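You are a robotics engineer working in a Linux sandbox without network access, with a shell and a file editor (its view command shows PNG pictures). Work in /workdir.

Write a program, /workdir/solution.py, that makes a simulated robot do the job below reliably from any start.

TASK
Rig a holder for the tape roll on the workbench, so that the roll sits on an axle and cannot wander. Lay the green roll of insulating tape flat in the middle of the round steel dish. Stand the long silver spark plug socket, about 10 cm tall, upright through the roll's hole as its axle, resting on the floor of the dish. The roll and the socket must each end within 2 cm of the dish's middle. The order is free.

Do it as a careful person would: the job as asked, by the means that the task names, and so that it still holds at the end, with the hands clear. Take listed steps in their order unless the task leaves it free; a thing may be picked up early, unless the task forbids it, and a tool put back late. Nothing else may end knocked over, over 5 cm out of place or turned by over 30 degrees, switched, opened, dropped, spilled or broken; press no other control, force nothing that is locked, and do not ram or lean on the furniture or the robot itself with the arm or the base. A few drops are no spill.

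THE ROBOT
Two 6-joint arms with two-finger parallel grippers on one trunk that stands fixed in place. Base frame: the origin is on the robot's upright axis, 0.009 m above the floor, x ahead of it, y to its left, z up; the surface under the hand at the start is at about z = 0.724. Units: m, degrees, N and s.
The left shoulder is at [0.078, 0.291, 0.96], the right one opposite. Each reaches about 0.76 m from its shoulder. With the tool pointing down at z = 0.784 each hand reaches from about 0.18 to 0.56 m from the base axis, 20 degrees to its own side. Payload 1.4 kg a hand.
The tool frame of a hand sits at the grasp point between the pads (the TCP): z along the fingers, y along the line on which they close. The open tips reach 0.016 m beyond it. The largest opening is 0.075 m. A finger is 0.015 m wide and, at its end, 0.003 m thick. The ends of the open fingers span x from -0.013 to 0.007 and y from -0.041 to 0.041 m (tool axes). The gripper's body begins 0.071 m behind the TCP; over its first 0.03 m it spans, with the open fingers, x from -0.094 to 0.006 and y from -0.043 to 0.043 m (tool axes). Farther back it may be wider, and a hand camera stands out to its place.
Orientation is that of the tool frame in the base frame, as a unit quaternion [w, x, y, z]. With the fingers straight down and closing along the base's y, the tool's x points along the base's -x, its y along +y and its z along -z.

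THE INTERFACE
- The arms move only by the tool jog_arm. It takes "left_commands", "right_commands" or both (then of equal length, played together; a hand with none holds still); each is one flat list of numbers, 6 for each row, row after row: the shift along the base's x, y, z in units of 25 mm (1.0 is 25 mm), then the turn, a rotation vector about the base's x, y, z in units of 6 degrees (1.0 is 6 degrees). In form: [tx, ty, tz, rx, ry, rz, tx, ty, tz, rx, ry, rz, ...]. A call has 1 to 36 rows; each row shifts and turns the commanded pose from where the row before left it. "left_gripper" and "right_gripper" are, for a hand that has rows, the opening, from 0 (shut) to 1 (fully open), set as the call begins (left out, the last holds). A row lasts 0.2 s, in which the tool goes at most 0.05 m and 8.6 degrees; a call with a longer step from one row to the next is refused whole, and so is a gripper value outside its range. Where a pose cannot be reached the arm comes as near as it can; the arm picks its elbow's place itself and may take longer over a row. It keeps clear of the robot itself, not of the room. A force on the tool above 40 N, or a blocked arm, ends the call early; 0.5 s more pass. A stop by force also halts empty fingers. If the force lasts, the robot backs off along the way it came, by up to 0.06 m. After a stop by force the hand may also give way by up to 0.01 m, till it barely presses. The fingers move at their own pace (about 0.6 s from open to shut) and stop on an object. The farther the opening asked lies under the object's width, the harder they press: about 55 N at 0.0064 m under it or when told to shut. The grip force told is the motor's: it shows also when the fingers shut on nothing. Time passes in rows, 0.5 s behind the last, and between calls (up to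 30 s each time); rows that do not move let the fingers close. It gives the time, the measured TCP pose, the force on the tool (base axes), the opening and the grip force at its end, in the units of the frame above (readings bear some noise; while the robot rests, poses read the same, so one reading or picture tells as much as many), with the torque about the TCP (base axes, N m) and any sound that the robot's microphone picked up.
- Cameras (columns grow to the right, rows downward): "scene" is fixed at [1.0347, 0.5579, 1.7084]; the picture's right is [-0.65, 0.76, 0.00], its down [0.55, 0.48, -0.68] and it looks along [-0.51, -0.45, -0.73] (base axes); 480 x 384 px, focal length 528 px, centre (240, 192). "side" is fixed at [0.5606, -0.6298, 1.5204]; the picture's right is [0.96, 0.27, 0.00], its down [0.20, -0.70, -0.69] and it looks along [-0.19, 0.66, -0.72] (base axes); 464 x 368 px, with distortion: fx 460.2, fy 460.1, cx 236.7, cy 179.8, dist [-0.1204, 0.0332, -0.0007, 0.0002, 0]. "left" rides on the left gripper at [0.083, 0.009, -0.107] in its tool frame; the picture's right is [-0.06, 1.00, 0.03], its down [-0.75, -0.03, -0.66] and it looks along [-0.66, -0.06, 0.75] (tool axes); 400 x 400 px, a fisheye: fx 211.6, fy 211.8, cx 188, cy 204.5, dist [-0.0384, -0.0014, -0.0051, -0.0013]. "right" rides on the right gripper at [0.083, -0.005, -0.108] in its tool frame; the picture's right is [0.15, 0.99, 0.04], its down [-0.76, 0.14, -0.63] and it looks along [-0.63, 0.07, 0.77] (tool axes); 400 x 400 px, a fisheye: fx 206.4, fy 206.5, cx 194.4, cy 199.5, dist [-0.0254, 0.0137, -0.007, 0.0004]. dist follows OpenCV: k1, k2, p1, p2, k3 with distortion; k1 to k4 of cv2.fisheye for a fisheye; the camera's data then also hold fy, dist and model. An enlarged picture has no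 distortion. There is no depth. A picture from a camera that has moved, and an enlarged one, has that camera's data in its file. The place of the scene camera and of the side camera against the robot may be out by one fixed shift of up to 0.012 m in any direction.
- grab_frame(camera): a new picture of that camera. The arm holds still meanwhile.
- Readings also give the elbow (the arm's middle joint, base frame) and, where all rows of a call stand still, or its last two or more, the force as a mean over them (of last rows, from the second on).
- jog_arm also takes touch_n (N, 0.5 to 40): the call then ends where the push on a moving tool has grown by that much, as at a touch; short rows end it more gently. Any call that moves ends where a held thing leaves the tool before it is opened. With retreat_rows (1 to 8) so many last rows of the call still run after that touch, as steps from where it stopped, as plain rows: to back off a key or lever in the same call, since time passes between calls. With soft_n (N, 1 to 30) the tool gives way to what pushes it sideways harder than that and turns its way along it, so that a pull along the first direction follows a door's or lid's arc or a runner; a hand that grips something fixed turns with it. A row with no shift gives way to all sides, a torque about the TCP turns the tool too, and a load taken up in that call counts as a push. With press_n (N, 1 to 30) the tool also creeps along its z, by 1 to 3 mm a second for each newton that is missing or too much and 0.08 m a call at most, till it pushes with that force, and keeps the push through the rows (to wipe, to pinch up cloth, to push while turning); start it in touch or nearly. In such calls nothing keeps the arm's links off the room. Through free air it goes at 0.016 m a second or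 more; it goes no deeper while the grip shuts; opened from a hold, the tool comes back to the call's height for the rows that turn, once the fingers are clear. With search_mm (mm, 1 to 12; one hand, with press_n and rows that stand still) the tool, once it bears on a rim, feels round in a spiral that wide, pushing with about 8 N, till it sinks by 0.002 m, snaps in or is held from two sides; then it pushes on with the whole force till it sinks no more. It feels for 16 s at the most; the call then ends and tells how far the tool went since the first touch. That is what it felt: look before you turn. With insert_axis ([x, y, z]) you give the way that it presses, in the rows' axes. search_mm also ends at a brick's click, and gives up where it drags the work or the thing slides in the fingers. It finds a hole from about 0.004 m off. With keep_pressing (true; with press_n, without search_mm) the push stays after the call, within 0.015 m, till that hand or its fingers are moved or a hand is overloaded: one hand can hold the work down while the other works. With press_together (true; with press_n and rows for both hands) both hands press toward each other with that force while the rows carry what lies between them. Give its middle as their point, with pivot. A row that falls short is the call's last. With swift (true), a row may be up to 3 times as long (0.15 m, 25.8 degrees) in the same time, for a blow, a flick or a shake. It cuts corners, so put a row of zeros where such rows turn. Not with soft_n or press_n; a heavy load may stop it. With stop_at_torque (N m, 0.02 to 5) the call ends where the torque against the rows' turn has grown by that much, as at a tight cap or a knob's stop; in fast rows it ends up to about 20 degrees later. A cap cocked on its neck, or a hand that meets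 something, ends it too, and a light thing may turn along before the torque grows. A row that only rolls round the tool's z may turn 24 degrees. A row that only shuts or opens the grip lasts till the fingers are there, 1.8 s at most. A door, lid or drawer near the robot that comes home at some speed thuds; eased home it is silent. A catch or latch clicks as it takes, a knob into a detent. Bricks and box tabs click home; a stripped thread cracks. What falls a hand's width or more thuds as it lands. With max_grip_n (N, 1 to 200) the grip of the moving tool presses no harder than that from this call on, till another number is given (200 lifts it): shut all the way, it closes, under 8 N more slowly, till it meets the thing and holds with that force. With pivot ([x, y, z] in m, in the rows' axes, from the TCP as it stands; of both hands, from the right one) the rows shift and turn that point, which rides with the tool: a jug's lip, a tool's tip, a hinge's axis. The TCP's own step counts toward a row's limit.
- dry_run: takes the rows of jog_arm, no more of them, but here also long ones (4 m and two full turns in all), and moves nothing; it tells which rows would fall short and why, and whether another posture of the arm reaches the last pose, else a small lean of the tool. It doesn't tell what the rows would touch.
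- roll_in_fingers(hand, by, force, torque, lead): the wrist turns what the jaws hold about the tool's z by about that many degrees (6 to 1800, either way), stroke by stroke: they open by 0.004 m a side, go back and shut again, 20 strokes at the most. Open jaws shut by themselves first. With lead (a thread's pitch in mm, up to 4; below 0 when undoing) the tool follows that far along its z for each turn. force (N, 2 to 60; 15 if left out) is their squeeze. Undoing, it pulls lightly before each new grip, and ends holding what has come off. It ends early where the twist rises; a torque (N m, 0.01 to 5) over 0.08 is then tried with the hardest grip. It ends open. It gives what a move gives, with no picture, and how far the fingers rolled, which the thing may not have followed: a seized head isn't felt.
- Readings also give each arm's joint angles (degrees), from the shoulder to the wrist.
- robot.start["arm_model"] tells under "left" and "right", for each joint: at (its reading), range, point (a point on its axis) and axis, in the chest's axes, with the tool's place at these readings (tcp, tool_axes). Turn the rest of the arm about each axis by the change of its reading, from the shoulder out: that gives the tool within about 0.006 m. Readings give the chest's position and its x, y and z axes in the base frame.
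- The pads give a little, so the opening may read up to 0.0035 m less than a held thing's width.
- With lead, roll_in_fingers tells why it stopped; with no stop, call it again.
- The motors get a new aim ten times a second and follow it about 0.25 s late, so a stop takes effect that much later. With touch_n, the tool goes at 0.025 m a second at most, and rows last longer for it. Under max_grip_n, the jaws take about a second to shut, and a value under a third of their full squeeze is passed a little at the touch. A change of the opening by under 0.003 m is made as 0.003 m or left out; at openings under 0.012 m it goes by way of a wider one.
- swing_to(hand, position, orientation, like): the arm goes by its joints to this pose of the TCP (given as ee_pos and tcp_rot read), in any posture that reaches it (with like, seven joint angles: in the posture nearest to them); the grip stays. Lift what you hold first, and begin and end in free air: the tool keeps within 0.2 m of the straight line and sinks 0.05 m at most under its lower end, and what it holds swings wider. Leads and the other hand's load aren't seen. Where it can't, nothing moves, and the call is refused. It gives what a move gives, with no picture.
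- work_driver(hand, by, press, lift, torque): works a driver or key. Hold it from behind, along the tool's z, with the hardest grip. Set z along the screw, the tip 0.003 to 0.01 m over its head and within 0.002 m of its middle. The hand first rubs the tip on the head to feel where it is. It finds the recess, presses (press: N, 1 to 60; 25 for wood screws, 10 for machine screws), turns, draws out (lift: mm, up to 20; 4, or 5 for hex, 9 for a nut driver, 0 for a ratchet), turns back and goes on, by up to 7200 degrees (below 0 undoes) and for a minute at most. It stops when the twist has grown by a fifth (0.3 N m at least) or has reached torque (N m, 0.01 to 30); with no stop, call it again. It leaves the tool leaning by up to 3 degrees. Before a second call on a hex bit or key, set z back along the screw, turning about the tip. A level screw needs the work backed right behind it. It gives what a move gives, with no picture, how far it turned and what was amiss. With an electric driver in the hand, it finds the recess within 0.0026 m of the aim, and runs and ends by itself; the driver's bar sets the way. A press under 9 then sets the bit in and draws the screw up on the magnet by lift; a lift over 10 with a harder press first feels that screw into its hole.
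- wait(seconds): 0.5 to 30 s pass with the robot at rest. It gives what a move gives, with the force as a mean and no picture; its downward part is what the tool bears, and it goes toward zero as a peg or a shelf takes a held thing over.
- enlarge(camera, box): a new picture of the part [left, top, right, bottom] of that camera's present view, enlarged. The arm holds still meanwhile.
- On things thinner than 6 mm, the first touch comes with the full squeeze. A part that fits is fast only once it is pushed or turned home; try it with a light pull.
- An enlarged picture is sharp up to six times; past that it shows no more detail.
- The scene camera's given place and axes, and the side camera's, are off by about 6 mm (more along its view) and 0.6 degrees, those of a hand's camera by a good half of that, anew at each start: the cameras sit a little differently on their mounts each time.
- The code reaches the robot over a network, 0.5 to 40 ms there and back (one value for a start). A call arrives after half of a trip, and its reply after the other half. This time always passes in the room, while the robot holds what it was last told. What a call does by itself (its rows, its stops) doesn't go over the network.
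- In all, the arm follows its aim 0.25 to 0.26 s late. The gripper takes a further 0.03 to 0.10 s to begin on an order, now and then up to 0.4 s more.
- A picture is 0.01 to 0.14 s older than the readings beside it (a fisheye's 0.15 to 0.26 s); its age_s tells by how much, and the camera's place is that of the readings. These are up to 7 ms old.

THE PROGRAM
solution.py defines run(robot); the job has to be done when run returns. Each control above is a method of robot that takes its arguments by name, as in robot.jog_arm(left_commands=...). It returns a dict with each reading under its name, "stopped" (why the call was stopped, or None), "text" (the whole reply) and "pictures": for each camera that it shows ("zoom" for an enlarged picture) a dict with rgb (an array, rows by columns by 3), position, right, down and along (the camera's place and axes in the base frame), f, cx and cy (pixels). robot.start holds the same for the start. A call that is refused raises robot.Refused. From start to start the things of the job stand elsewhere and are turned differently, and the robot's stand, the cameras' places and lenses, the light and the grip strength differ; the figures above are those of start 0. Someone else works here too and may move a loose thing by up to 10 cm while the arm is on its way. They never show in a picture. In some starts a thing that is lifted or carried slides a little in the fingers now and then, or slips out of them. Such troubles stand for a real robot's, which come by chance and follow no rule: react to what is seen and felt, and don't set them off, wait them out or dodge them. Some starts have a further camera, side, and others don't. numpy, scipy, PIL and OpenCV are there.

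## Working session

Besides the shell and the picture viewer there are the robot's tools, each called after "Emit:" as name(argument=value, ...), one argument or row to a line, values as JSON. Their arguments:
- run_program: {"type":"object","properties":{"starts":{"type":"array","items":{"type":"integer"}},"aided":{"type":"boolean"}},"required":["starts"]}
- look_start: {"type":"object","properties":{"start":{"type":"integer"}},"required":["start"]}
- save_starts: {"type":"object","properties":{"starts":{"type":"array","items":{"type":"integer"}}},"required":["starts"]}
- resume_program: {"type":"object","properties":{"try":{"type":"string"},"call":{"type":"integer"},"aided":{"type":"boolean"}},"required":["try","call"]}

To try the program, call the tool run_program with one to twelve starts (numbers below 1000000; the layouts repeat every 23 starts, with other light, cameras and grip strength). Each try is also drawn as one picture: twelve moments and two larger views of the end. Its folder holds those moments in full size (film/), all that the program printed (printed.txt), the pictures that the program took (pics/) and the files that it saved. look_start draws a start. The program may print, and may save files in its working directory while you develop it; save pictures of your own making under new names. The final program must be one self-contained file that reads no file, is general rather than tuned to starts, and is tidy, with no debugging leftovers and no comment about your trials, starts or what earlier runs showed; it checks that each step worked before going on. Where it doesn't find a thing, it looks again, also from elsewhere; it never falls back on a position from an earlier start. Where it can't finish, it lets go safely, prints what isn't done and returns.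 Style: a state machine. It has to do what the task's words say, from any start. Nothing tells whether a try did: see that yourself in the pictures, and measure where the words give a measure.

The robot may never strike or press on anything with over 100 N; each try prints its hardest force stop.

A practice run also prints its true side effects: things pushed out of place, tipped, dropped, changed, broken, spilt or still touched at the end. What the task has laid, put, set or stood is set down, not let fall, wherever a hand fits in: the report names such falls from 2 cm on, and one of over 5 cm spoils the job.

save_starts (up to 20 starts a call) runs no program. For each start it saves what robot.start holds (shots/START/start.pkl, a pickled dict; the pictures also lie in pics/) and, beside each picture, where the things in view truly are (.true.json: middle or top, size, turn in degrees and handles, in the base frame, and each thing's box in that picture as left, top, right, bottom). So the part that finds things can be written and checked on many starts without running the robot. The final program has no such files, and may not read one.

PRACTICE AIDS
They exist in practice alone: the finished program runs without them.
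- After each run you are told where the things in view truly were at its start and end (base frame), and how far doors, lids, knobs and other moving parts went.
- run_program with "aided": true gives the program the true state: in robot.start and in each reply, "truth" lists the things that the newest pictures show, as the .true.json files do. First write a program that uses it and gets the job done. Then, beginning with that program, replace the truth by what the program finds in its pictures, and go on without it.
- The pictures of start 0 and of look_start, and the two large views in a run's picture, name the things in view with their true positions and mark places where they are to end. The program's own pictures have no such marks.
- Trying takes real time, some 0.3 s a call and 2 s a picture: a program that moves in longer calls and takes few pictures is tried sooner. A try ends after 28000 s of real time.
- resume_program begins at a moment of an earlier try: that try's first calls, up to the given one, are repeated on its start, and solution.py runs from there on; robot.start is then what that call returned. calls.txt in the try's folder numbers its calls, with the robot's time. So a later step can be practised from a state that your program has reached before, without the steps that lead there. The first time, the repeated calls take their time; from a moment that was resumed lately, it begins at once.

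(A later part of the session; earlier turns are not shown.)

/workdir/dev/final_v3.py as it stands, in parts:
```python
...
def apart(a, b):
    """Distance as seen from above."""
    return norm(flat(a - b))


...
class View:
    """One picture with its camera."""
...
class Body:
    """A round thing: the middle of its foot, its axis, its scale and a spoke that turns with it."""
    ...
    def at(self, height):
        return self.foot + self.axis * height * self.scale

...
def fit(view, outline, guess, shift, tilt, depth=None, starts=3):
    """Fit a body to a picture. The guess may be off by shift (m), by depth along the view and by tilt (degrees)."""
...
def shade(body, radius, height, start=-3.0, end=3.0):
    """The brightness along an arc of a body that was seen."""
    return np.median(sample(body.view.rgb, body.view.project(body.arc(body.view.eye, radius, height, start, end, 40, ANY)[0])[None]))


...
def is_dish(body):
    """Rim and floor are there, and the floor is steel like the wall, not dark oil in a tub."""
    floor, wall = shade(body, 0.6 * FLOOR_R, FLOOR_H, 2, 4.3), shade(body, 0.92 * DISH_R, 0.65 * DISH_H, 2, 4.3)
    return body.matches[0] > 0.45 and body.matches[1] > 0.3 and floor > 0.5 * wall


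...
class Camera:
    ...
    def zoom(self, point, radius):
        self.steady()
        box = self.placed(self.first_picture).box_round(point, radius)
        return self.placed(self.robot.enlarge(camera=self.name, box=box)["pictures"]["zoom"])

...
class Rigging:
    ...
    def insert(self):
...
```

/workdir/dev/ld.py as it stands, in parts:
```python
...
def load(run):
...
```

View /workdir/runs/052_start574164/film.png

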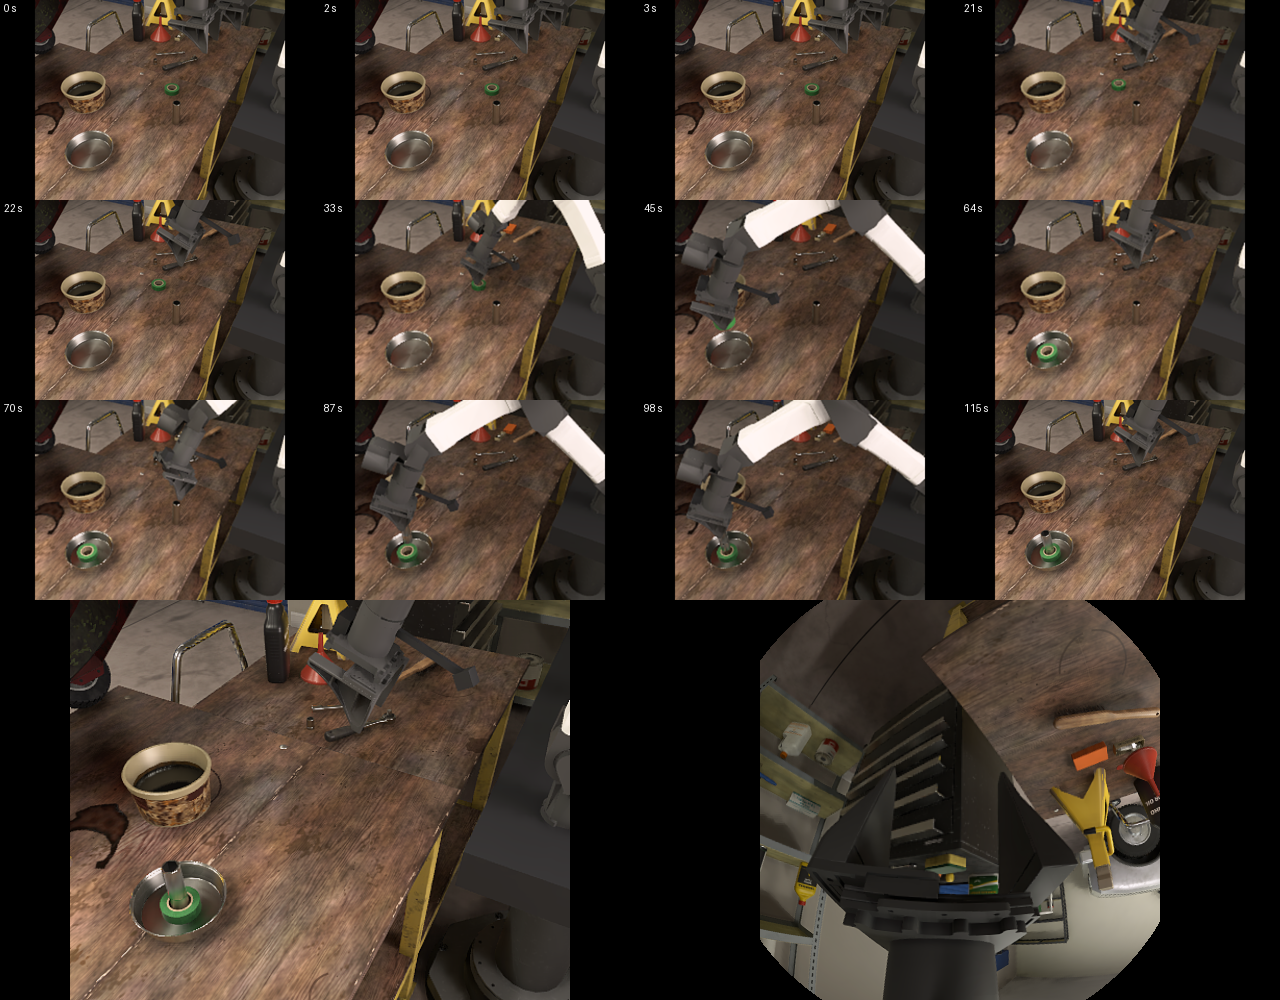

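View /workdir/runs/052_start865347/film.png

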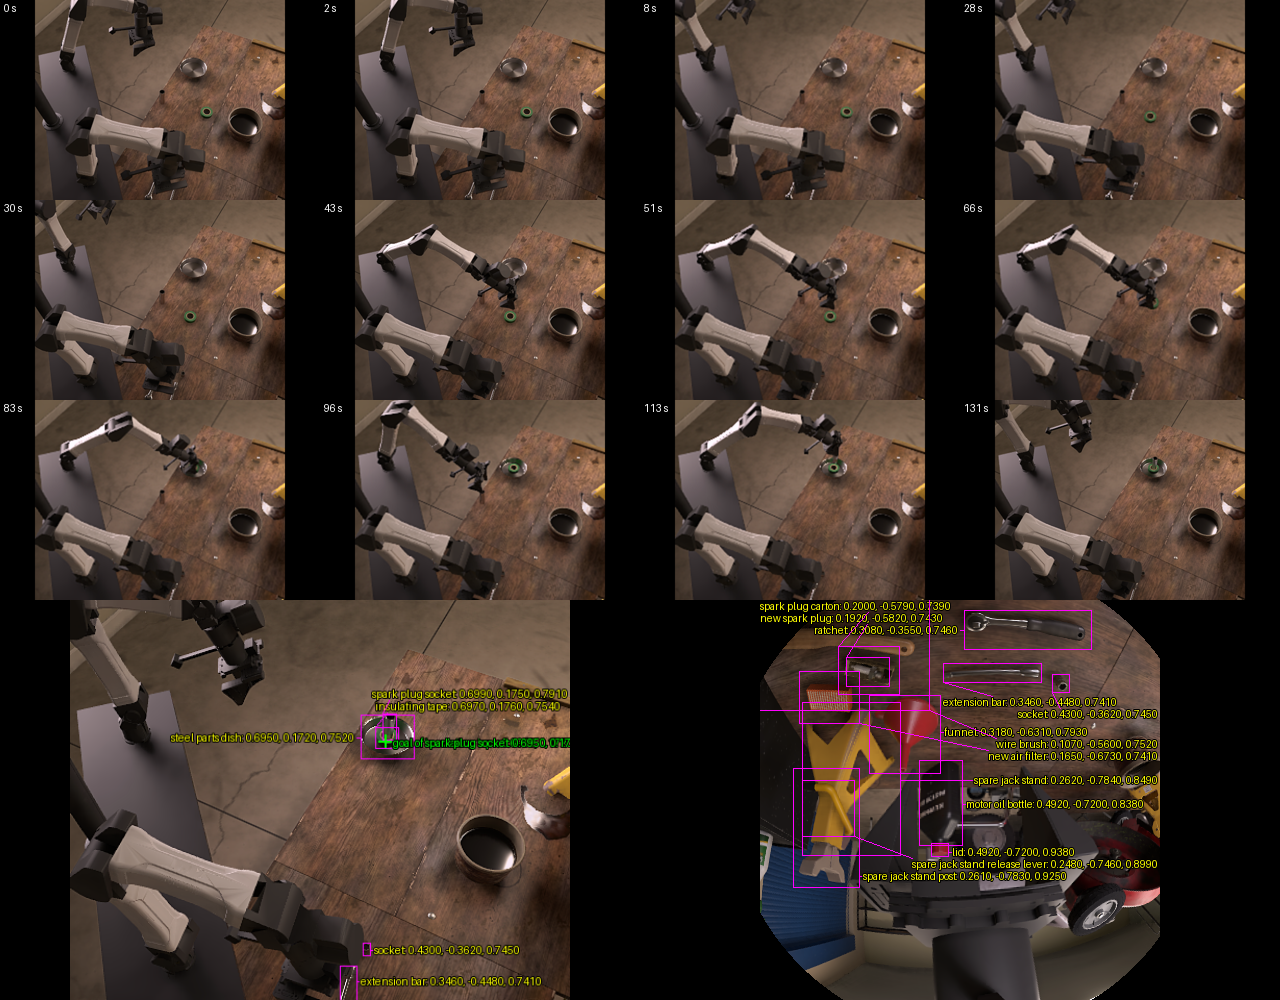

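```bash
cd /workdir && for s in 574164 153933 865347 326920; do echo == $s; ls runs/052_start$s/pics | grep png | head -40 | tr '\n' ' '; echo; done; head -30 runs/052_start574164/calls.txt | cut -c1-160
```

```text
== 574164
000_left.png 000_right.png 000_scene.png 000_side.png 001_scene.png 002_zoom.png 003_side.png 004_zoom.png 005_scene.png 006_zoom.png 007_zoom.png 008_scene.png 009_zoom.png 010_scene.png 011_zoom.png 012_side.png 013_zoom.png 014_scene.png 019_left.png 020_zoom.png 021_zoom.png 024_zoom.png 028_zoom.png 029_left.png 030_zoom.png 034_zoom.png 035_zoom.png 036_zoom.png 037_scene.png 038_zoom.png 039_scene.png 040_zoom.png 041_scene.png 044_left.png 045_zoom.png 046_zoom.png 049_zoom.png 052_zoom.png 069_left.png 070_zoom.png 
== 153933
000_left.png 000_right.png 000_scene.png 000_side.png 001_scene.png 002_zoom.png 003_side.png 004_zoom.png 005_scene.png 006_zoom.png 007_zoom.png 008_scene.png 009_zoom.png 010_scene.png 011_zoom.png 012_side.png 013_zoom.png 014_scene.png 019_right.png 020_zoom.png 021_zoom.png 026_zoom.png 027_right.png 028_zoom.png 032_zoom.png 033_zoom.png 034_zoom.png 035_scene.png 036_zoom.png 037_scene.png 038_zoom.png 039_scene.png 043_left.png 044_zoom.png 045_zoom.png 047_zoom.png 051_zoom.png 065_left.png 066_zoom.png 067_zoom.png 
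== 865347
000_left.png 000_right.png 000_scene.png 000_side.png 001_scene.png 002_zoom.png 003_side.png 004_zoom.png 005_scene.png 006_zoom.png 007_zoom.png 008_zoom.png 009_scene.png 010_zoom.png 011_scene.png 012_zoom.png 013_side.png 014_zoom.png 015_scene.png 021_right.png 022_zoom.png 023_zoom.png 026_zoom.png 027_zoom.png 028_zoom.png 032_zoom.png 033_right.png 034_zoom.png 038_zoom.png 039_zoom.png 040_zoom.png 041_scene.png 042_zoom.png 043_scene.png 044_zoom.png 045_scene.png 050_left.png 051_zoom.png 052_zoom.png 056_zoom.png 
== 326920
000_left.png 000_right.png 000_scene.png 000_side.png 001_scene.png 002_zoom.png 003_side.png 004_zoom.png 005_scene.png 006_zoom.png 007_zoom.png 008_zoom.png 009_scene.png 010_zoom.png 011_scene.png 012_zoom.png 013_side.png 014_zoom.png 015_scene.png 021_left.png 022_zoom.png 023_zoom.png 025_zoom.png 029_zoom.png 030_left.png 031_zoom.png 035_zoom.png 036_zoom.png 037_zoom.png 038_scene.png 039_zoom.png 040_scene.png 041_zoom.png 042_scene.png 045_left.png 046_zoom.png 047_zoom.png 050_zoom.png 051_zoom.png 054_zoom.png 
1 0.2 s grab_frame
2 0.4 s enlarge
3 0.6 s grab_frame
4 0.7 s enlarge
5 1.0 s grab_frame
6 1.2 s enlarge
7 1.3 s enlarge
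8 1.5 s grab_frame
9 2.0 s enlarge
10 2.2 s grab_frame
11 2.3 s enlarge
12 2.4 s grab_frame
13 2.5 s enlarge
14 2.6 s grab_frame
15 6.9 s jog_arm
16 10.2 s jog_arm
17 11.2 s wait
18 11.2 s grab_frame
19 11.3 s enlarge
20 12.2 s enlarge
21 13.1 s jog_arm
22 14.0 s jog_arm
23 14.0 s enlarge
24 15.5 s jog_arm
25 16.6 s wait
26 16.6 s enlarge
27 16.8 s grab_frame
28 16.9 s enlarge
29 19.2 s jog_arm
30 21.2 s jog_arm
```

```bash
cd /workdir && ls runs/052_start574164/pics | tail -8; python - <<'E'
import json,glob,numpy as np,sys
from PIL import Image
sys.path.insert(0,'dev')
import final_v3 as S
fs=sorted(glob.glob('runs/052_start574164/pics/*zoom.png'))[-3:]
def V(f):
    p=json.load(open(f[:-4]+'.json')); p['rgb']=np.array(Image.open(f).convert('RGB')); return S.View(p)
v=V(fs[0]); sc=0.697/0.787
d=S.fit(v,S.dish_outline,S.Body([0.516,0.591,0.697],S.UP,sc),0.012,0.7,0.002)
t=S.fit(v,S.tape_outline,S.Body(d.at(S.SEAT_H),S.UP,sc),0.008,0.7,0.002)
s=S.fit(V(fs[2]),S.socket_outline,S.Body(d.at(S.SEAT_H),S.UP,sc),0.008,0.7,0.002)
for n,b in (('dish',d),('roll',t),('socket',s)): print(n,b.foot.round(4),round(b.match,2),'off middle mm',round(1000*S.apart(b.foot,d.foot),1))
rng=np.random.default_rng(77)
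print([int(rng.integers(200,43000))*23+k for k in range(12)])
E
```

```text
145_zoom.json
145_zoom.png
162_zoom.json
162_zoom.png
163_zoom.json
163_zoom.png
164_zoom.json
164_zoom.png
dish [0.5066 0.5914 0.6934] 0.73 off middle mm 0.0
roll [0.5048 0.5936 0.7067] 0.74 off middle mm 2.9
socket [0.5061 0.593  0.7079] 0.64 off middle mm 1.7
[63434, 778252, 629397, 547173, 787616, 244679, 856135, 333829, 957889, 318306, 356625, 388665]
```

Emit:
run_program(
  starts=[63434,778252,629397,547173,787616,244679,856135,333829,957889,318306,356625,388665],
)

```text
start 63434: the program ran to its end; ended at 144 s after 167 calls; force stops 0; side effects: none; picture: runs/053_start63434/film.png
truly, at the start (base frame, m): insulating tape middle [0.474, -0.107, 0.733], turned 21.0 degrees; steel parts dish middle [0.619, 0.069, 0.744], turned 29.0 degrees; spark plug socket middle [0.344, -0.024, 0.77], turned -142.0 degrees; ratchet middle [0.262, -0.4, 0.739], turned -139.0 degrees; socket middle [0.399, -0.437, 0.737], turned -102.0 degrees
truly, at the end (base frame, m): insulating tape middle [0.622, 0.07, 0.746], turned 61.0 degrees; steel parts dish middle [0.619, 0.069, 0.744], turned 29.0 degrees; spark plug socket middle [0.622, 0.068, 0.783], turned -48.0 degrees; extension bar middle [0.317, -0.494, 0.733], turned -170.0 degrees; ratchet middle [0.262, -0.4, 0.739], turned -139.0 degrees; socket middle [0.399, -0.437, 0.737], turned -102.0 degrees; new spark plug middle [0.185, -0.639, 0.735], turned -33.0 degrees; spark plug carton middle [0.19, -0.633, 0.732], turned -123.0 degrees; funnel middle [0.308, -0.717, 0.786], turned -117.0 degrees; wire brush middle [0.081, -0.614, 0.742], turned -135.0 degrees; spare jack stand release lever middle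 [0.217, -0.823, 0.892], turned to -0.0 degrees (shut 0.0, open 48.0); new air filter middle [0.145, -0.744, 0.733], turned -106.0 degrees; motor oil bottle middle [0.403, -0.803, 0.831], turned -139.0 degrees; spare jack stand post middle [0.232, -0.86, 0.918], slid to -0.0 (shut 0.0, open 0.127); spare jack stand middle [0.233, -0.861, 0.842], turned -126.0 degrees
truly, parts that move: spare jack stand release lever turns from 0 (shut) to 48 (open) degrees: -0 at the start, -0 to -0 on the way, -0 at the end; spare jack stand post slides from 0 (shut) to 127 (open) mm: -0 at the start, -0 to -0 on the way, -0 at the end
PICK: stopped in row 4 (left hand): the held thing left the tool; the commanded pose is now the measured one
PICK: stopped in row 4 (left hand): the held thing left the tool; the commanded pose is now the measured one
Done: the roll lies in the middle of the dish and the socket stands through it.

start 778252: the program ran to its end; ended at 104 s after 121 calls; force stops 0; side effects: none; picture: runs/053_start778252/film.png
truly, at the start (base frame, m): insulating tape middle [0.533, -0.176, 0.717], turned -145.0 degrees; steel parts dish middle [0.713, 0.066, 0.728], turned -94.0 degrees; spark plug socket middle [0.567, 0.029, 0.753], turned -10.0 degrees; ratchet middle [0.355, -0.395, 0.724], turned -132.0 degrees; new spark plug middle [0.283, -0.579, 0.72], turned -47.0 degrees; spark plug carton middle [0.289, -0.573, 0.717], turned -137.0 degrees; wire brush middle [0.163, -0.592, 0.729], turned -138.0 degrees; extension bar middle [0.428, -0.519, 0.717], turned -162.0 degrees; socket middle [0.453, -0.422, 0.722], turned -104.0 degrees; funnel middle [0.377, -0.702, 0.766], turned -130.0 degrees; spare jack stand release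 lever middle [0.296, -0.813, 0.872], turned to -0.0 degrees (shut 0.0, open 48.0); lid middle [0.505, -0.743, 0.91], turned -101.0 degrees; new air filter middle [0.222, -0.751, 0.718], turned -106.0 degrees; spare jack stand post middle [0.311, -0.849, 0.897], slid to -0.0 (shut 0.0, open 0.123); motor oil bottle middle [0.505, -0.743, 0.813], turned -101.0 degrees; spare jack stand middle [0.312, -0.85, 0.823], turned -125.0 degrees
truly, at the end (base frame, m): insulating tape middle [0.714, 0.067, 0.73], turned -121.0 degrees; steel parts dish middle [0.713, 0.066, 0.728], turned -94.0 degrees; spark plug socket middle [0.716, 0.068, 0.766], turned -3.0 degrees; ratchet middle [0.355, -0.395, 0.724], turned -132.0 degrees; new spark plug middle [0.283, -0.579, 0.72], turned -47.0 degrees; spark plug carton middle [0.289, -0.573, 0.717], turned -137.0 degrees; wire brush middle [0.163, -0.592, 0.729], turned -138.0 degrees; extension bar middle [0.428, -0.519, 0.717], turned -162.0 degrees; socket middle [0.453, -0.422, 0.722], turned -104.0 degrees; funnel middle [0.377, -0.702, 0.766], turned -130.0 degrees; spare jack stand release lever middle [0.296, -0.813, 0.872], turned to -0.0 degrees (shut 0.0, open 48.0); lid middle [0.505, -0.743, 0.91], turned -101.0 degrees; new air filter middle [0.222, -0.751, 0.718], turned -106.0 degrees; spare jack stand post middle [0.311, -0.849, 0.897], slid to -0.0 (shut 0.0, open 0.123); motor oil bottle middle [0.505, -0.743, 0.813], turned -101.0 degrees; spare jack stand middle [0.312, -0.85, 0.823], turned -125.0 degrees
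truly, parts that move: spare jack stand release lever turns from 0 (shut) to 48 (open) degrees: -0 at the start, -0 to -0 on the way, -0 at the end; spare jack stand post slides from 0 (shut) to 123 (open) mm: -0 at the start, -0 to -0 on the way, -0 at the end
Done: the roll lies in the middle of the dish and the socket stands through it.

start 629397: the program ran to its end; ended at 126 s after 155 calls; force stops 0; side effects: none; picture: runs/053_start629397/film.png
truly, at the start (base frame, m): insulating tape middle [0.378, -0.043, 0.743], turned 127.0 degrees; steel parts dish middle [0.665, 0.316, 0.754], turned 61.0 degrees; spark plug socket middle [0.475, 0.215, 0.78], turned -84.0 degrees; ratchet middle [0.306, -0.31, 0.75], turned -97.0 degrees; extension bar middle [0.392, -0.378, 0.743], turned -117.0 degrees; new spark plug middle [0.28, -0.544, 0.746], turned 10.0 degrees; spark plug carton middle [0.278, -0.536, 0.743], turned -80.0 degrees; funnel middle [0.435, -0.526, 0.796], turned -95.0 degrees; socket middle [0.459, -0.28, 0.747], turned -123.0 degrees; wire brush middle [0.172, -0.538, 0.753], turned -124.0 degrees; new air filter middle [0.228, -0.608, 0.743], turned -134.0 degrees; spare jack stand release lever middle [0.318, -0.7, 0.904], turned to -0.0 degrees (shut 0.0, open 48.0); lid middle [0.502, -0.638, 0.943], turned -136.0 degrees; motor oil bottle middle [0.502, -0.638, 0.842], turned -136.0 degrees; spare jack stand post middle [0.336, -0.736, 0.929], slid to -0.0 (shut 0.0, open 0.128); spare jack stand middle [0.337, -0.737, 0.853], turned -120.0 degrees
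truly, at the end (base frame, m): insulating tape middle [0.667, 0.316, 0.757], turned 149.0 degrees; steel parts dish middle [0.665, 0.316, 0.754], turned 61.0 degrees; spark plug socket middle [0.665, 0.316, 0.794], turned -62.0 degrees; spare jack stand release lever middle [0.318, -0.7, 0.904], turned to -0.0 degrees (shut 0.0, open 48.0); new spark plug middle [0.28, -0.544, 0.746], turned 10.0 degrees; spark plug carton middle [0.278, -0.536, 0.743], turned -80.0 degrees; wire brush middle [0.172, -0.538, 0.753], turned -124.0 degrees; spare jack stand post middle [0.336, -0.736, 0.929], slid to -0.0 (shut 0.0, open 0.128); funnel middle [0.435, -0.526, 0.796], turned -95.0 degrees; new air filter middle [0.228, -0.608, 0.743], turned -134.0 degrees; ratchet middle [0.306, -0.31, 0.75], turned -97.0 degrees; lid middle [0.502, -0.638, 0.943], turned -136.0 degrees; extension bar middle [0.392, -0.378, 0.743], turned -117.0 degrees; spare jack stand middle [0.337, -0.737, 0.853], turned -120.0 degrees; motor oil bottle middle [0.502, -0.638, 0.842], turned -136.0 degrees; socket middle [0.459, -0.28, 0.747], turned -123.0 degrees
truly, parts that move: spare jack stand release lever turns from 0 (shut) to 48 (open) degrees: -0 at the start, -0 to -0 on the way, -0 at the end; spare jack stand post slides from 0 (shut) to 128 (open) mm: -0 at the start, -0 to -0 on the way, -0 at the end
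PICK: the tape roll is not where it was
LAY: stopped in row 12 (left hand): the held thing left the tool; the commanded pose is now the measured one
Done: the roll lies in the middle of the dish and the socket stands through it.

start 547173: the program ran to its end; ended at 88 s after 114 calls; force stops 0; side effects: none; picture: runs/053_start547173/film.png
truly, at the start (base frame, m): insulating tape middle [0.556, -0.096, 0.788], turned 155.0 degrees; steel parts dish middle [0.613, 0.173, 0.8], turned -61.0 degrees; spark plug socket middle [0.478, 0.038, 0.828], turned 19.0 degrees; extension bar middle [0.297, -0.473, 0.787], turned -132.0 degrees; ratchet middle [0.237, -0.363, 0.796], turned -121.0 degrees; socket middle [0.38, -0.375, 0.792], turned -127.0 degrees; funnel middle [0.347, -0.645, 0.841], turned -117.0 degrees; new spark plug middle [0.152, -0.604, 0.791], turned -25.0 degrees; spark plug carton middle [0.155, -0.596, 0.788], turned -115.0 degrees; lid middle [0.457, -0.727, 1.001], turned -108.0 degrees; motor oil bottle middle [0.457, -0.727, 0.893], turned -108.0 degrees; spare jack stand release lever middle [0.216, -0.798, 0.959], turned to -0.0 degrees (shut 0.0, open 48.0); new air filter middle [0.125, -0.696, 0.788], turned -137.0 degrees; wire brush middle [0.068, -0.619, 0.799], turned -127.0 degrees; spare jack stand post middle [0.234, -0.837, 0.986], slid to -0.0 (shut 0.0, open 0.137); spare jack stand middle [0.235, -0.838, 0.905], turned -123.0 degrees
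truly, at the end (base frame, m): insulating tape middle [0.616, 0.175, 0.802], turned 170.0 degrees; steel parts dish middle [0.613, 0.173, 0.8], turned -61.0 degrees; spark plug socket middle [0.615, 0.175, 0.842], turned 48.0 degrees; extension bar middle [0.297, -0.473, 0.787], turned -132.0 degrees; ratchet middle [0.237, -0.363, 0.796], turned -121.0 degrees; funnel middle [0.347, -0.645, 0.841], turned -117.0 degrees; socket middle [0.38, -0.375, 0.792], turned -127.0 degrees; new spark plug middle [0.152, -0.604, 0.791], turned -25.0 degrees; spark plug carton middle [0.155, -0.596, 0.788], turned -115.0 degrees; lid middle [0.457, -0.727, 1.001], turned -108.0 degrees; spare jack stand release lever middle [0.216, -0.798, 0.959], turned to -0.0 degrees (shut 0.0, open 48.0); motor oil bottle middle [0.457, -0.727, 0.893], turned -108.0 degrees; new air filter middle [0.125, -0.696, 0.788], turned -137.0 degrees; wire brush middle [0.068, -0.619, 0.799], turned -127.0 degrees; spare jack stand post middle [0.234, -0.837, 0.986], slid to -0.0 (shut 0.0, open 0.137); spare jack stand middle [0.235, -0.838, 0.905], turned -123.0 degrees
truly, parts that move: spare jack stand release lever turns from 0 (shut) to 48 (open) degrees: -0 at the start, -0 to -0 on the way, -0 at the end; spare jack stand post slides from 0 (shut) to 137 (open) mm: -0 at the start, -0 to -0 on the way, -0 at the end
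Done: the roll lies in the middle of the dish and the socket stands through it.

start 787616: the program ran to its end; ended at 101 s after 113 calls; force stops 0; side effects: none; picture: runs/053_start787616/film.png
truly, at the start (base frame, m): insulating tape middle [0.536, -0.149, 0.813], turned 122.0 degrees; steel parts dish middle [0.456, 0.184, 0.825], turned -171.0 degrees; spark plug socket middle [0.517, -0.036, 0.854], turned 37.0 degrees; socket middle [0.705, -0.407, 0.818], turned -134.0 degrees; ratchet middle [0.581, -0.536, 0.82], turned -95.0 degrees; extension bar middle [0.704, -0.561, 0.813], turned -82.0 degrees
truly, at the end (base frame, m): insulating tape middle [0.457, 0.185, 0.828], turned 155.0 degrees; steel parts dish middle [0.456, 0.184, 0.825], turned -171.0 degrees; spark plug socket middle [0.459, 0.182, 0.869], turned 47.0 degrees; ratchet middle [0.581, -0.536, 0.82], turned -95.0 degrees
Done: the roll lies in the middle of the dish and the socket stands through it.

start 244679: the program ran to its end; ended at 94 s after 118 calls; force stops 0; side effects: none; picture: runs/053_start244679/film.png
truly, at the start (base frame, m): insulating tape middle [0.37, -0.039, 0.79], turned 84.0 degrees; steel parts dish middle [0.57, 0.074, 0.802], turned -131.0 degrees; spark plug socket middle [0.428, 0.064, 0.83], turned 107.0 degrees; ratchet middle [0.285, -0.349, 0.798], turned -153.0 degrees; socket middle [0.41, -0.368, 0.795], turned -101.0 degrees; extension bar middle [0.285, -0.445, 0.79], turned -137.0 degrees
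truly, at the end (base frame, m): insulating tape middle [0.572, 0.075, 0.805], turned 77.0 degrees; steel parts dish middle [0.57, 0.074, 0.802], turned -131.0 degrees; spark plug socket middle [0.572, 0.074, 0.845], turned 117.0 degrees; extension bar middle [0.285, -0.445, 0.79], turned -137.0 degrees; ratchet middle [0.285, -0.349, 0.798], turned -153.0 degrees; new spark plug middle [0.183, -0.572, 0.793], turned -81.0 degrees; spark plug carton middle [0.192, -0.57, 0.789], turned -171.0 degrees; socket middle [0.41, -0.368, 0.795], turned -101.0 degrees; funnel middle [0.288, -0.685, 0.847], turned -98.0 degrees; wire brush middle [0.093, -0.548, 0.802], turned -142.0 degrees; spare jack stand release lever middle [0.218, -0.783, 0.962], turned to -0.0 degrees (shut 0.0, open 48.0); spare jack stand post middle [0.233, -0.823, 0.99], slid to -0.0 (shut 0.0, open 0.137); new air filter middle [0.078, -0.66, 0.791], turned -138.0 degrees; motor oil bottle middle [0.416, -0.778, 0.896], turned 160.0 degrees; spare jack stand middle [0.234, -0.824, 0.908], turned -126.0 degrees
truly, parts that move: spare jack stand post slides from 0 (shut) to 137 (open) mm: -0 at the start, -0 to -0 on the way, -0 at the end; spare jack stand release lever turns from 0 (shut) to 48 (open) degrees: -0 at the start, -0 to -0 on the way, -0 at the end
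Done: the roll lies in the middle of the dish and the socket stands through it.

start 856135: the program ran to its end; ended at 279 s after 298 calls; force stops 0; side effects: none; picture: runs/053_start856135/film.png
truly, at the start (base frame, m): insulating tape middle [0.459, -0.05, 0.812], turned 60.0 degrees; steel parts dish middle [0.661, -0.013, 0.824], turned -80.0 degrees; spark plug socket middle [0.431, 0.038, 0.853], turned 148.0 degrees
truly, at the end (base frame, m): insulating tape middle [0.664, -0.012, 0.827], turned 9.0 degrees; steel parts dish middle [0.661, -0.013, 0.824], turned -80.0 degrees; spark plug socket middle [0.436, 0.042, 0.853], turned -157.0 degrees
truly, parts that move: jack stand post slides from 0 (shut) to 140 (open) mm: 27.6 at the start, 27.6 to 27.6 on the way, 27.6 at the end; jack stand release lever turns from 0 (shut) to 48 (open) degrees: -0 at the start, -0 to -0 on the way, -0 at the end
PICK: stopped in row 6 (right hand): the held thing left the tool; the commanded pose is now the measured one
INSERT: the hand's camera does not find the dish
INSERT: the hand's camera does not find the dish
INSERT: the hand's camera does not find the dish
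INSERT: the hand's camera does not find the dish
INSERT: the hand's camera does not find the dish
INSERT: the hand's camera does not find the dish
INSERT: the hand's camera does not find the dish
INSERT: the hand's camera does not find the dish
INSERT: the hand's camera does not find the dish
INSERT: the hand's camera does not find the dish
INSERT: the hand's camera does not find the dish
INSERT: the hand's camera does not find the dish
INSERT: the hand's camera does not find the dish
INSERT: the hand's camera does not find the dish
INSERT: the hand's camera does not find the dish
INSERT: the hand's camera does not find the dish
INSERT: the hand's camera does not find the dish
INSERT: the hand's camera does not find the dish
INSERT: the hand's camera does not find the dish
Not done: the socket is not stood through it there

start 333829: the program ran to its end; ended at 97 s after 105 calls; force stops 0; side effects: none; picture: runs/053_start333829/film.png
truly, at the start (base frame, m): insulating tape middle [0.426, -0.753, 0.794], turned 139.0 degrees; steel parts dish middle [0.634, -0.351, 0.806], turned 138.0 degrees; spark plug socket middle [0.335, -0.578, 0.834], turned 117.0 degrees
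truly, at the end (base frame, m): insulating tape middle [0.637, -0.348, 0.808], turned -174.0 degrees; steel parts dish middle [0.634, -0.351, 0.806], turned 138.0 degrees; spark plug socket middle [0.636, -0.349, 0.849], turned 171.0 degrees
truly, parts that move: jack stand release lever turns from 0 (shut) to 48 (open) degrees: -0 at the start, -0 to -0 on the way, -0 at the end
Done: the roll lies in the middle of the dish and the socket stands through it.

start 957889: the program ran to its end; ended at 129 s after 160 calls; force stops 0; side effects: none; picture: runs/053_start957889/film.png
truly, at the start (base frame, m): insulating tape middle [0.503, 0.251, 0.802], turned -163.0 degrees; steel parts dish middle [0.519, 0.466, 0.814], turned 100.0 degrees; spark plug socket middle [0.402, 0.373, 0.842], turned 38.0 degrees; new spark plug middle [0.528, -0.343, 0.805], turned -36.0 degrees; spark plug carton middle [0.533, -0.336, 0.802], turned -126.0 degrees; wire brush middle [0.493, -0.412, 0.811], turned -86.0 degrees; ratchet middle [0.468, -0.086, 0.809], turned -98.0 degrees; new air filter middle [0.588, -0.432, 0.802], turned -96.0 degrees; extension bar middle [0.573, -0.136, 0.801], turned -76.0 degrees; funnel middle [0.691, -0.254, 0.86], turned -116.0 degrees; socket middle [0.557, -0.013, 0.806], turned -50.0 degrees; spare jack stand release lever middle [0.726, -0.451, 0.976], turned to -0.0 degrees (shut 0.0, open 48.0); spare jack stand middle [0.767, -0.469, 0.921], turned -82.0 degrees; spare jack stand post middle [0.765, -0.469, 1.004], slid to -0.0 (shut 0.0, open 0.139)
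truly, at the end (base frame, m): insulating tape middle [0.524, 0.465, 0.816], turned 129.0 degrees; steel parts dish middle [0.519, 0.466, 0.814], turned 100.0 degrees; spark plug socket middle [0.522, 0.466, 0.857], turned 43.0 degrees; wire brush middle [0.493, -0.412, 0.811], turned -86.0 degrees; new spark plug middle [0.528, -0.343, 0.805], turned -36.0 degrees; spark plug carton middle [0.533, -0.336, 0.802], turned -126.0 degrees; new air filter middle [0.588, -0.432, 0.802], turned -96.0 degrees
truly, parts that move: spare jack stand release lever turns from 0 (shut) to 48 (open) degrees: -0 at the start, -0 to -0 on the way, -0 at the end; spare jack stand post slides from 0 (shut) to 139 (open) mm: -0 at the start, -0 to -0 on the way, -0 at the end
LAY: stopped in row 3 (left hand): the held thing left the tool; the commanded pose is now the measured one
Done: the roll lies in the middle of the dish and the socket stands through it.

start 318306: the program ran to its end; ended at 100 s after 122 calls; force stops 0; side effects: none; picture: runs/053_start318306/film.png
truly, at the start (base frame, m): insulating tape middle [0.391, -0.116, 0.788], turned 135.0 degrees; steel parts dish middle [0.686, 0.07, 0.8], turned 177.0 degrees; spark plug socket middle [0.475, 0.048, 0.828], turned -102.0 degrees; socket middle [0.397, -0.469, 0.793], turned -176.0 degrees; ratchet middle [0.314, -0.452, 0.794], turned -92.0 degrees
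truly, at the end (base frame, m): insulating tape middle [0.687, 0.07, 0.802], turned 166.0 degrees; steel parts dish middle [0.686, 0.07, 0.8], turned 177.0 degrees; spark plug socket middle [0.687, 0.069, 0.842], turned -80.0 degrees; ratchet middle [0.314, -0.452, 0.794], turned -92.0 degrees; socket middle [0.397, -0.469, 0.793], turned -176.0 degrees; extension bar middle [0.222, -0.599, 0.788], turned 176.0 degrees; new spark plug middle [0.151, -0.677, 0.791], turned -84.0 degrees; spark plug carton middle [0.159, -0.676, 0.787], turned -174.0 degrees; funnel middle [0.253, -0.784, 0.84], turned -97.0 degrees; wire brush middle [0.048, -0.69, 0.798], turned -135.0 degrees; motor oil bottle middle [0.372, -0.857, 0.893], turned -147.0 degrees; new air filter middle [0.093, -0.773, 0.788], turned -145.0 degrees; spare jack stand release lever middle [0.168, -0.887, 0.958], turned to -0.0 degrees (shut 0.0, open 48.0)
truly, parts that move: spare jack stand release lever turns from 0 (shut) to 48 (open) degrees: -0 at the start, -0 to -0 on the way, -0 at the end
Done: the roll lies in the middle of the dish and the socket stands through it.

start 356625: the program ran to its end; ended at 101 s after 114 calls; force stops 0; side effects: none; picture: runs/053_start356625/film.png
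truly, at the start (base frame, m): insulating tape middle [0.703, -0.047, 0.807], turned 46.0 degrees; steel parts dish middle [0.564, 0.153, 0.819], turned 9.0 degrees; spark plug socket middle [0.412, 0.109, 0.848], turned -66.0 degrees; ratchet middle [0.629, -0.376, 0.813], turned -37.0 degrees; socket middle [0.732, -0.272, 0.812], turned -140.0 degrees; extension bar middle [0.761, -0.409, 0.807], turned -108.0 degrees
truly, at the end (base frame, m): insulating tape middle [0.564, 0.153, 0.822], turned 67.0 degrees; steel parts dish middle [0.564, 0.153, 0.819], turned 9.0 degrees; spark plug socket middle [0.565, 0.152, 0.863], turned -47.0 degrees
Done: the roll lies in the middle of the dish and the socket stands through it.

start 388665: the program ran to its end; ended at 127 s after 145 calls; force stops 0; side effects: none; picture: runs/053_start388665/film.png
truly, at the start (base frame, m): insulating tape middle [0.283, 0.191, 0.719], turned -9.0 degrees; steel parts dish middle [0.528, 0.531, 0.729], turned -175.0 degrees; spark plug socket middle [0.254, 0.347, 0.755], turned -11.0 degrees; ratchet middle [0.369, -0.061, 0.726], turned -116.0 degrees; socket middle [0.485, 0.035, 0.723], turned -150.0 degrees; extension bar middle [0.5, -0.098, 0.718], turned -85.0 degrees; new spark plug middle [0.472, -0.273, 0.721], turned -5.0 degrees; spark plug carton middle [0.473, -0.265, 0.718], turned -95.0 degrees; funnel middle [0.601, -0.155, 0.765], turned -112.0 degrees
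truly, at the end (base frame, m): insulating tape middle [0.53, 0.528, 0.732], turned 85.0 degrees; steel parts dish middle [0.528, 0.531, 0.729], turned -175.0 degrees; spark plug socket middle [0.53, 0.529, 0.768], turned -35.0 degrees; wire brush middle [0.38, -0.367, 0.728], turned -67.0 degrees; sponge middle [0.51, -0.705, 0.914]; new air filter middle [0.502, -0.38, 0.719], turned -121.0 degrees; spare jack stand release lever middle [0.614, -0.378, 0.874], turned to -0.0 degrees (shut 0.0, open 48.0); new spark plug middle [0.472, -0.273, 0.721], turned -5.0 degrees; socket middle [0.485, 0.035, 0.723], turned -150.0 degrees; spark plug carton middle [0.473, -0.265, 0.718], turned -95.0 degrees; spare jack stand post middle [0.648, -0.397, 0.9], slid to -0.0 (shut 0.0, open 0.125); spare jack stand middle [0.649, -0.396, 0.825], turned -85.0 degrees; ratchet middle [0.369, -0.061, 0.726], turned -116.0 degrees
truly, parts that move: spare jack stand release lever turns from 0 (shut) to 48 (open) degrees: -0 at the start, -0 to -0 on the way, -0 at the end; spare jack stand post slides from 0 (shut) to 125 (open) mm: -0 at the start, -0 to -0 on the way, -0 at the end; jack stand release lever turns from 0 (shut) to 48 (open) degrees: -0 at the start, -0 to -0 on the way, -0 at the end; jack stand post slides from 0 (shut) to 125 (open) mm: 24.5 at the start, 24.5 to 24.5 on the way, 24.5 at the end
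Done: the roll lies in the middle of the dish and the socket stands through it.
```

```bash
cd /workdir && ls runs/053_start856135/pics | grep png | sed -n 40,100p | tr '\n' ' '; cat dev/tile.py | head -20
```

```text
102_zoom.png 103_zoom.png 104_zoom.png 105_scene.png 108_right.png 109_zoom.png 110_zoom.png 113_zoom.png 114_zoom.png 117_zoom.png 132_right.png 133_zoom.png 134_zoom.png 136_zoom.png 138_zoom.png 139_zoom.png 143_right.png 144_zoom.png 145_zoom.png 146_zoom.png 148_zoom.png 149_zoom.png 153_right.png 154_zoom.png 155_zoom.png 156_zoom.png 158_zoom.png 159_zoom.png 163_right.png 164_zoom.png 165_zoom.png 166_zoom.png 168_zoom.png 169_zoom.png 173_right.png 174_zoom.png 175_zoom.png 176_zoom.png 178_zoom.png 179_zoom.png 183_right.png 184_zoom.png 185_zoom.png 186_zoom.png 188_zoom.png 189_zoom.png 193_right.png 194_zoom.png 195_zoom.png 196_zoom.png 198_zoom.png 199_zoom.png 203_right.png 204_zoom.png 205_zoom.png 206_zoom.png 208_zoom.png 209_zoom.png 213_right.png 214_zoom.png 215_zoom.png import cv2,numpy as np,sys
def tile(ims,out,cols=3,size=None,labels=None):
    h=max(i.shape[0] for i in ims); w=max(i.shape[1] for i in ims)
    rows=(len(ims)+cols-1)//cols
    M=np.zeros((rows*h,cols*w,3),np.uint8)
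    for k,i in enumerate(ims):
        if i.ndim==2: i=np.dstack([i]*3)
        y,x=k//cols*h,k%cols*w
        M[y:y+i.shape[0],x:x+i.shape[1]]=i
        if labels: cv2.putText(M,str(labels[k]),(x+4,y+14),0,0.5,(255,255,0),1)
    if size: M=cv2.resize(M,None,fx=size,fy=size,interpolation=cv2.INTER_AREA)
    cv2.imwrite(out,M[...,::-1])
if __name__=='__main__':
    fs=sys.argv[3:]
    tile([cv2.imread(f)[...,::-1] for f in fs],sys.argv[1],int(sys.argv[2]),labels=[f.split('/')[-1][:-4] for f in fs])
```

View /workdir/runs/053_start856135/film.png

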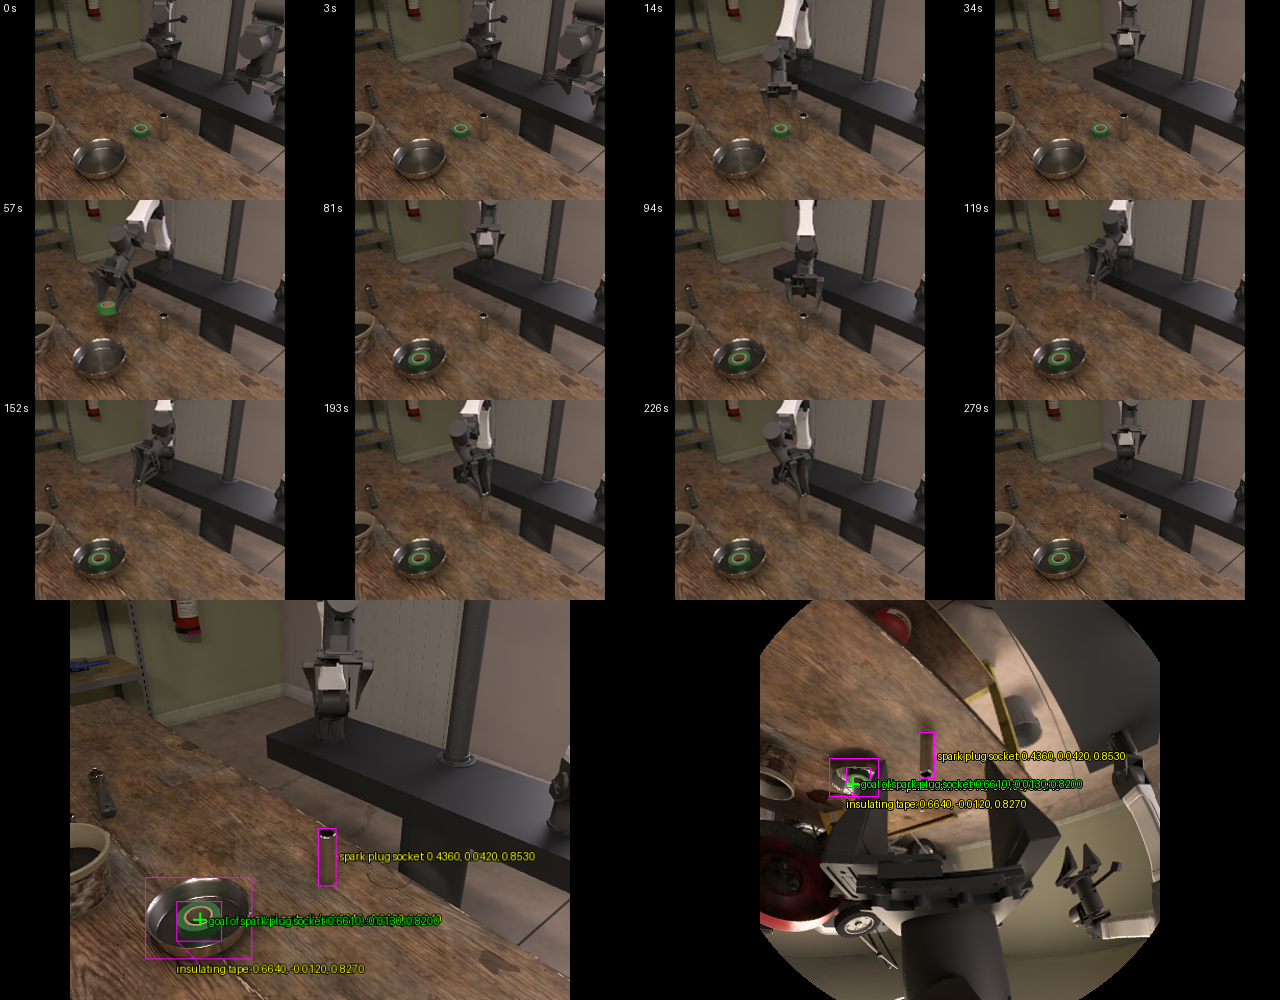

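```bash
cd /workdir && P=runs/053_start856135/pics; python dev/tile.py dev/t.png 3 $P/132_right.png $P/133_zoom.png $P/134_zoom.png $P/143_right.png $P/144_zoom.png $P/214_zoom.png; python - <<'E'
import json,glob,numpy as np,sys
from PIL import Image
sys.path.insert(0,'dev')
import final_v3 as S
def V(f):
    p=json.load(open(f[:-4]+'.json')); p['rgb']=np.array(Image.open(f).convert('RGB')); return S.View(p)
for n in (133,134,136,144,146,154,164,214):
    v=V(f'runs/053_start856135/pics/{n}_zoom.png'); sc=0.802/0.787
    d=S.fit(v,S.dish_outline,S.Body([0.661,-0.013,0.802],S.UP,sc),0.015,3,0.02,starts=6)
    fl,wall=S.shade(d, 0.6 * S.FLOOR_R, S.FLOOR_H, 2, 4.3), S.shade(d, 0.92 * S.DISH_R, 0.65 * S.DISH_H, 2, 4.3)
    print(n,d.foot.round(3),d.matches.round(2),fl,wall,S.is_dish(d))
E
```

```text
133 [ 0.663 -0.016  0.78 ] [0.61 0.1 ] 59.506836 50.893066 False
134 [ 0.659 -0.056  0.81 ] [0.19 0.21] 44.8291 39.481445 False
136 [ 0.663 -0.016  0.78 ] [0.61 0.11] 52.53955 46.257812 False
144 [ 0.665 -0.008  0.782] [0.54 0.16] 51.686523 46.19922 False
146 [ 0.67  -0.006  0.78 ] [0.57 0.16] 53.85547 49.90625 False
154 [ 0.663 -0.018  0.779] [0.63 0.15] 51.15332 48.634277 False
164 [0.673 0.003 0.775] [0.46 0.2 ] 55.568848 48.38867 False
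214 [ 0.661 -0.009  0.786] [0.52 0.2 ] 57.753906 53.6709 False
```

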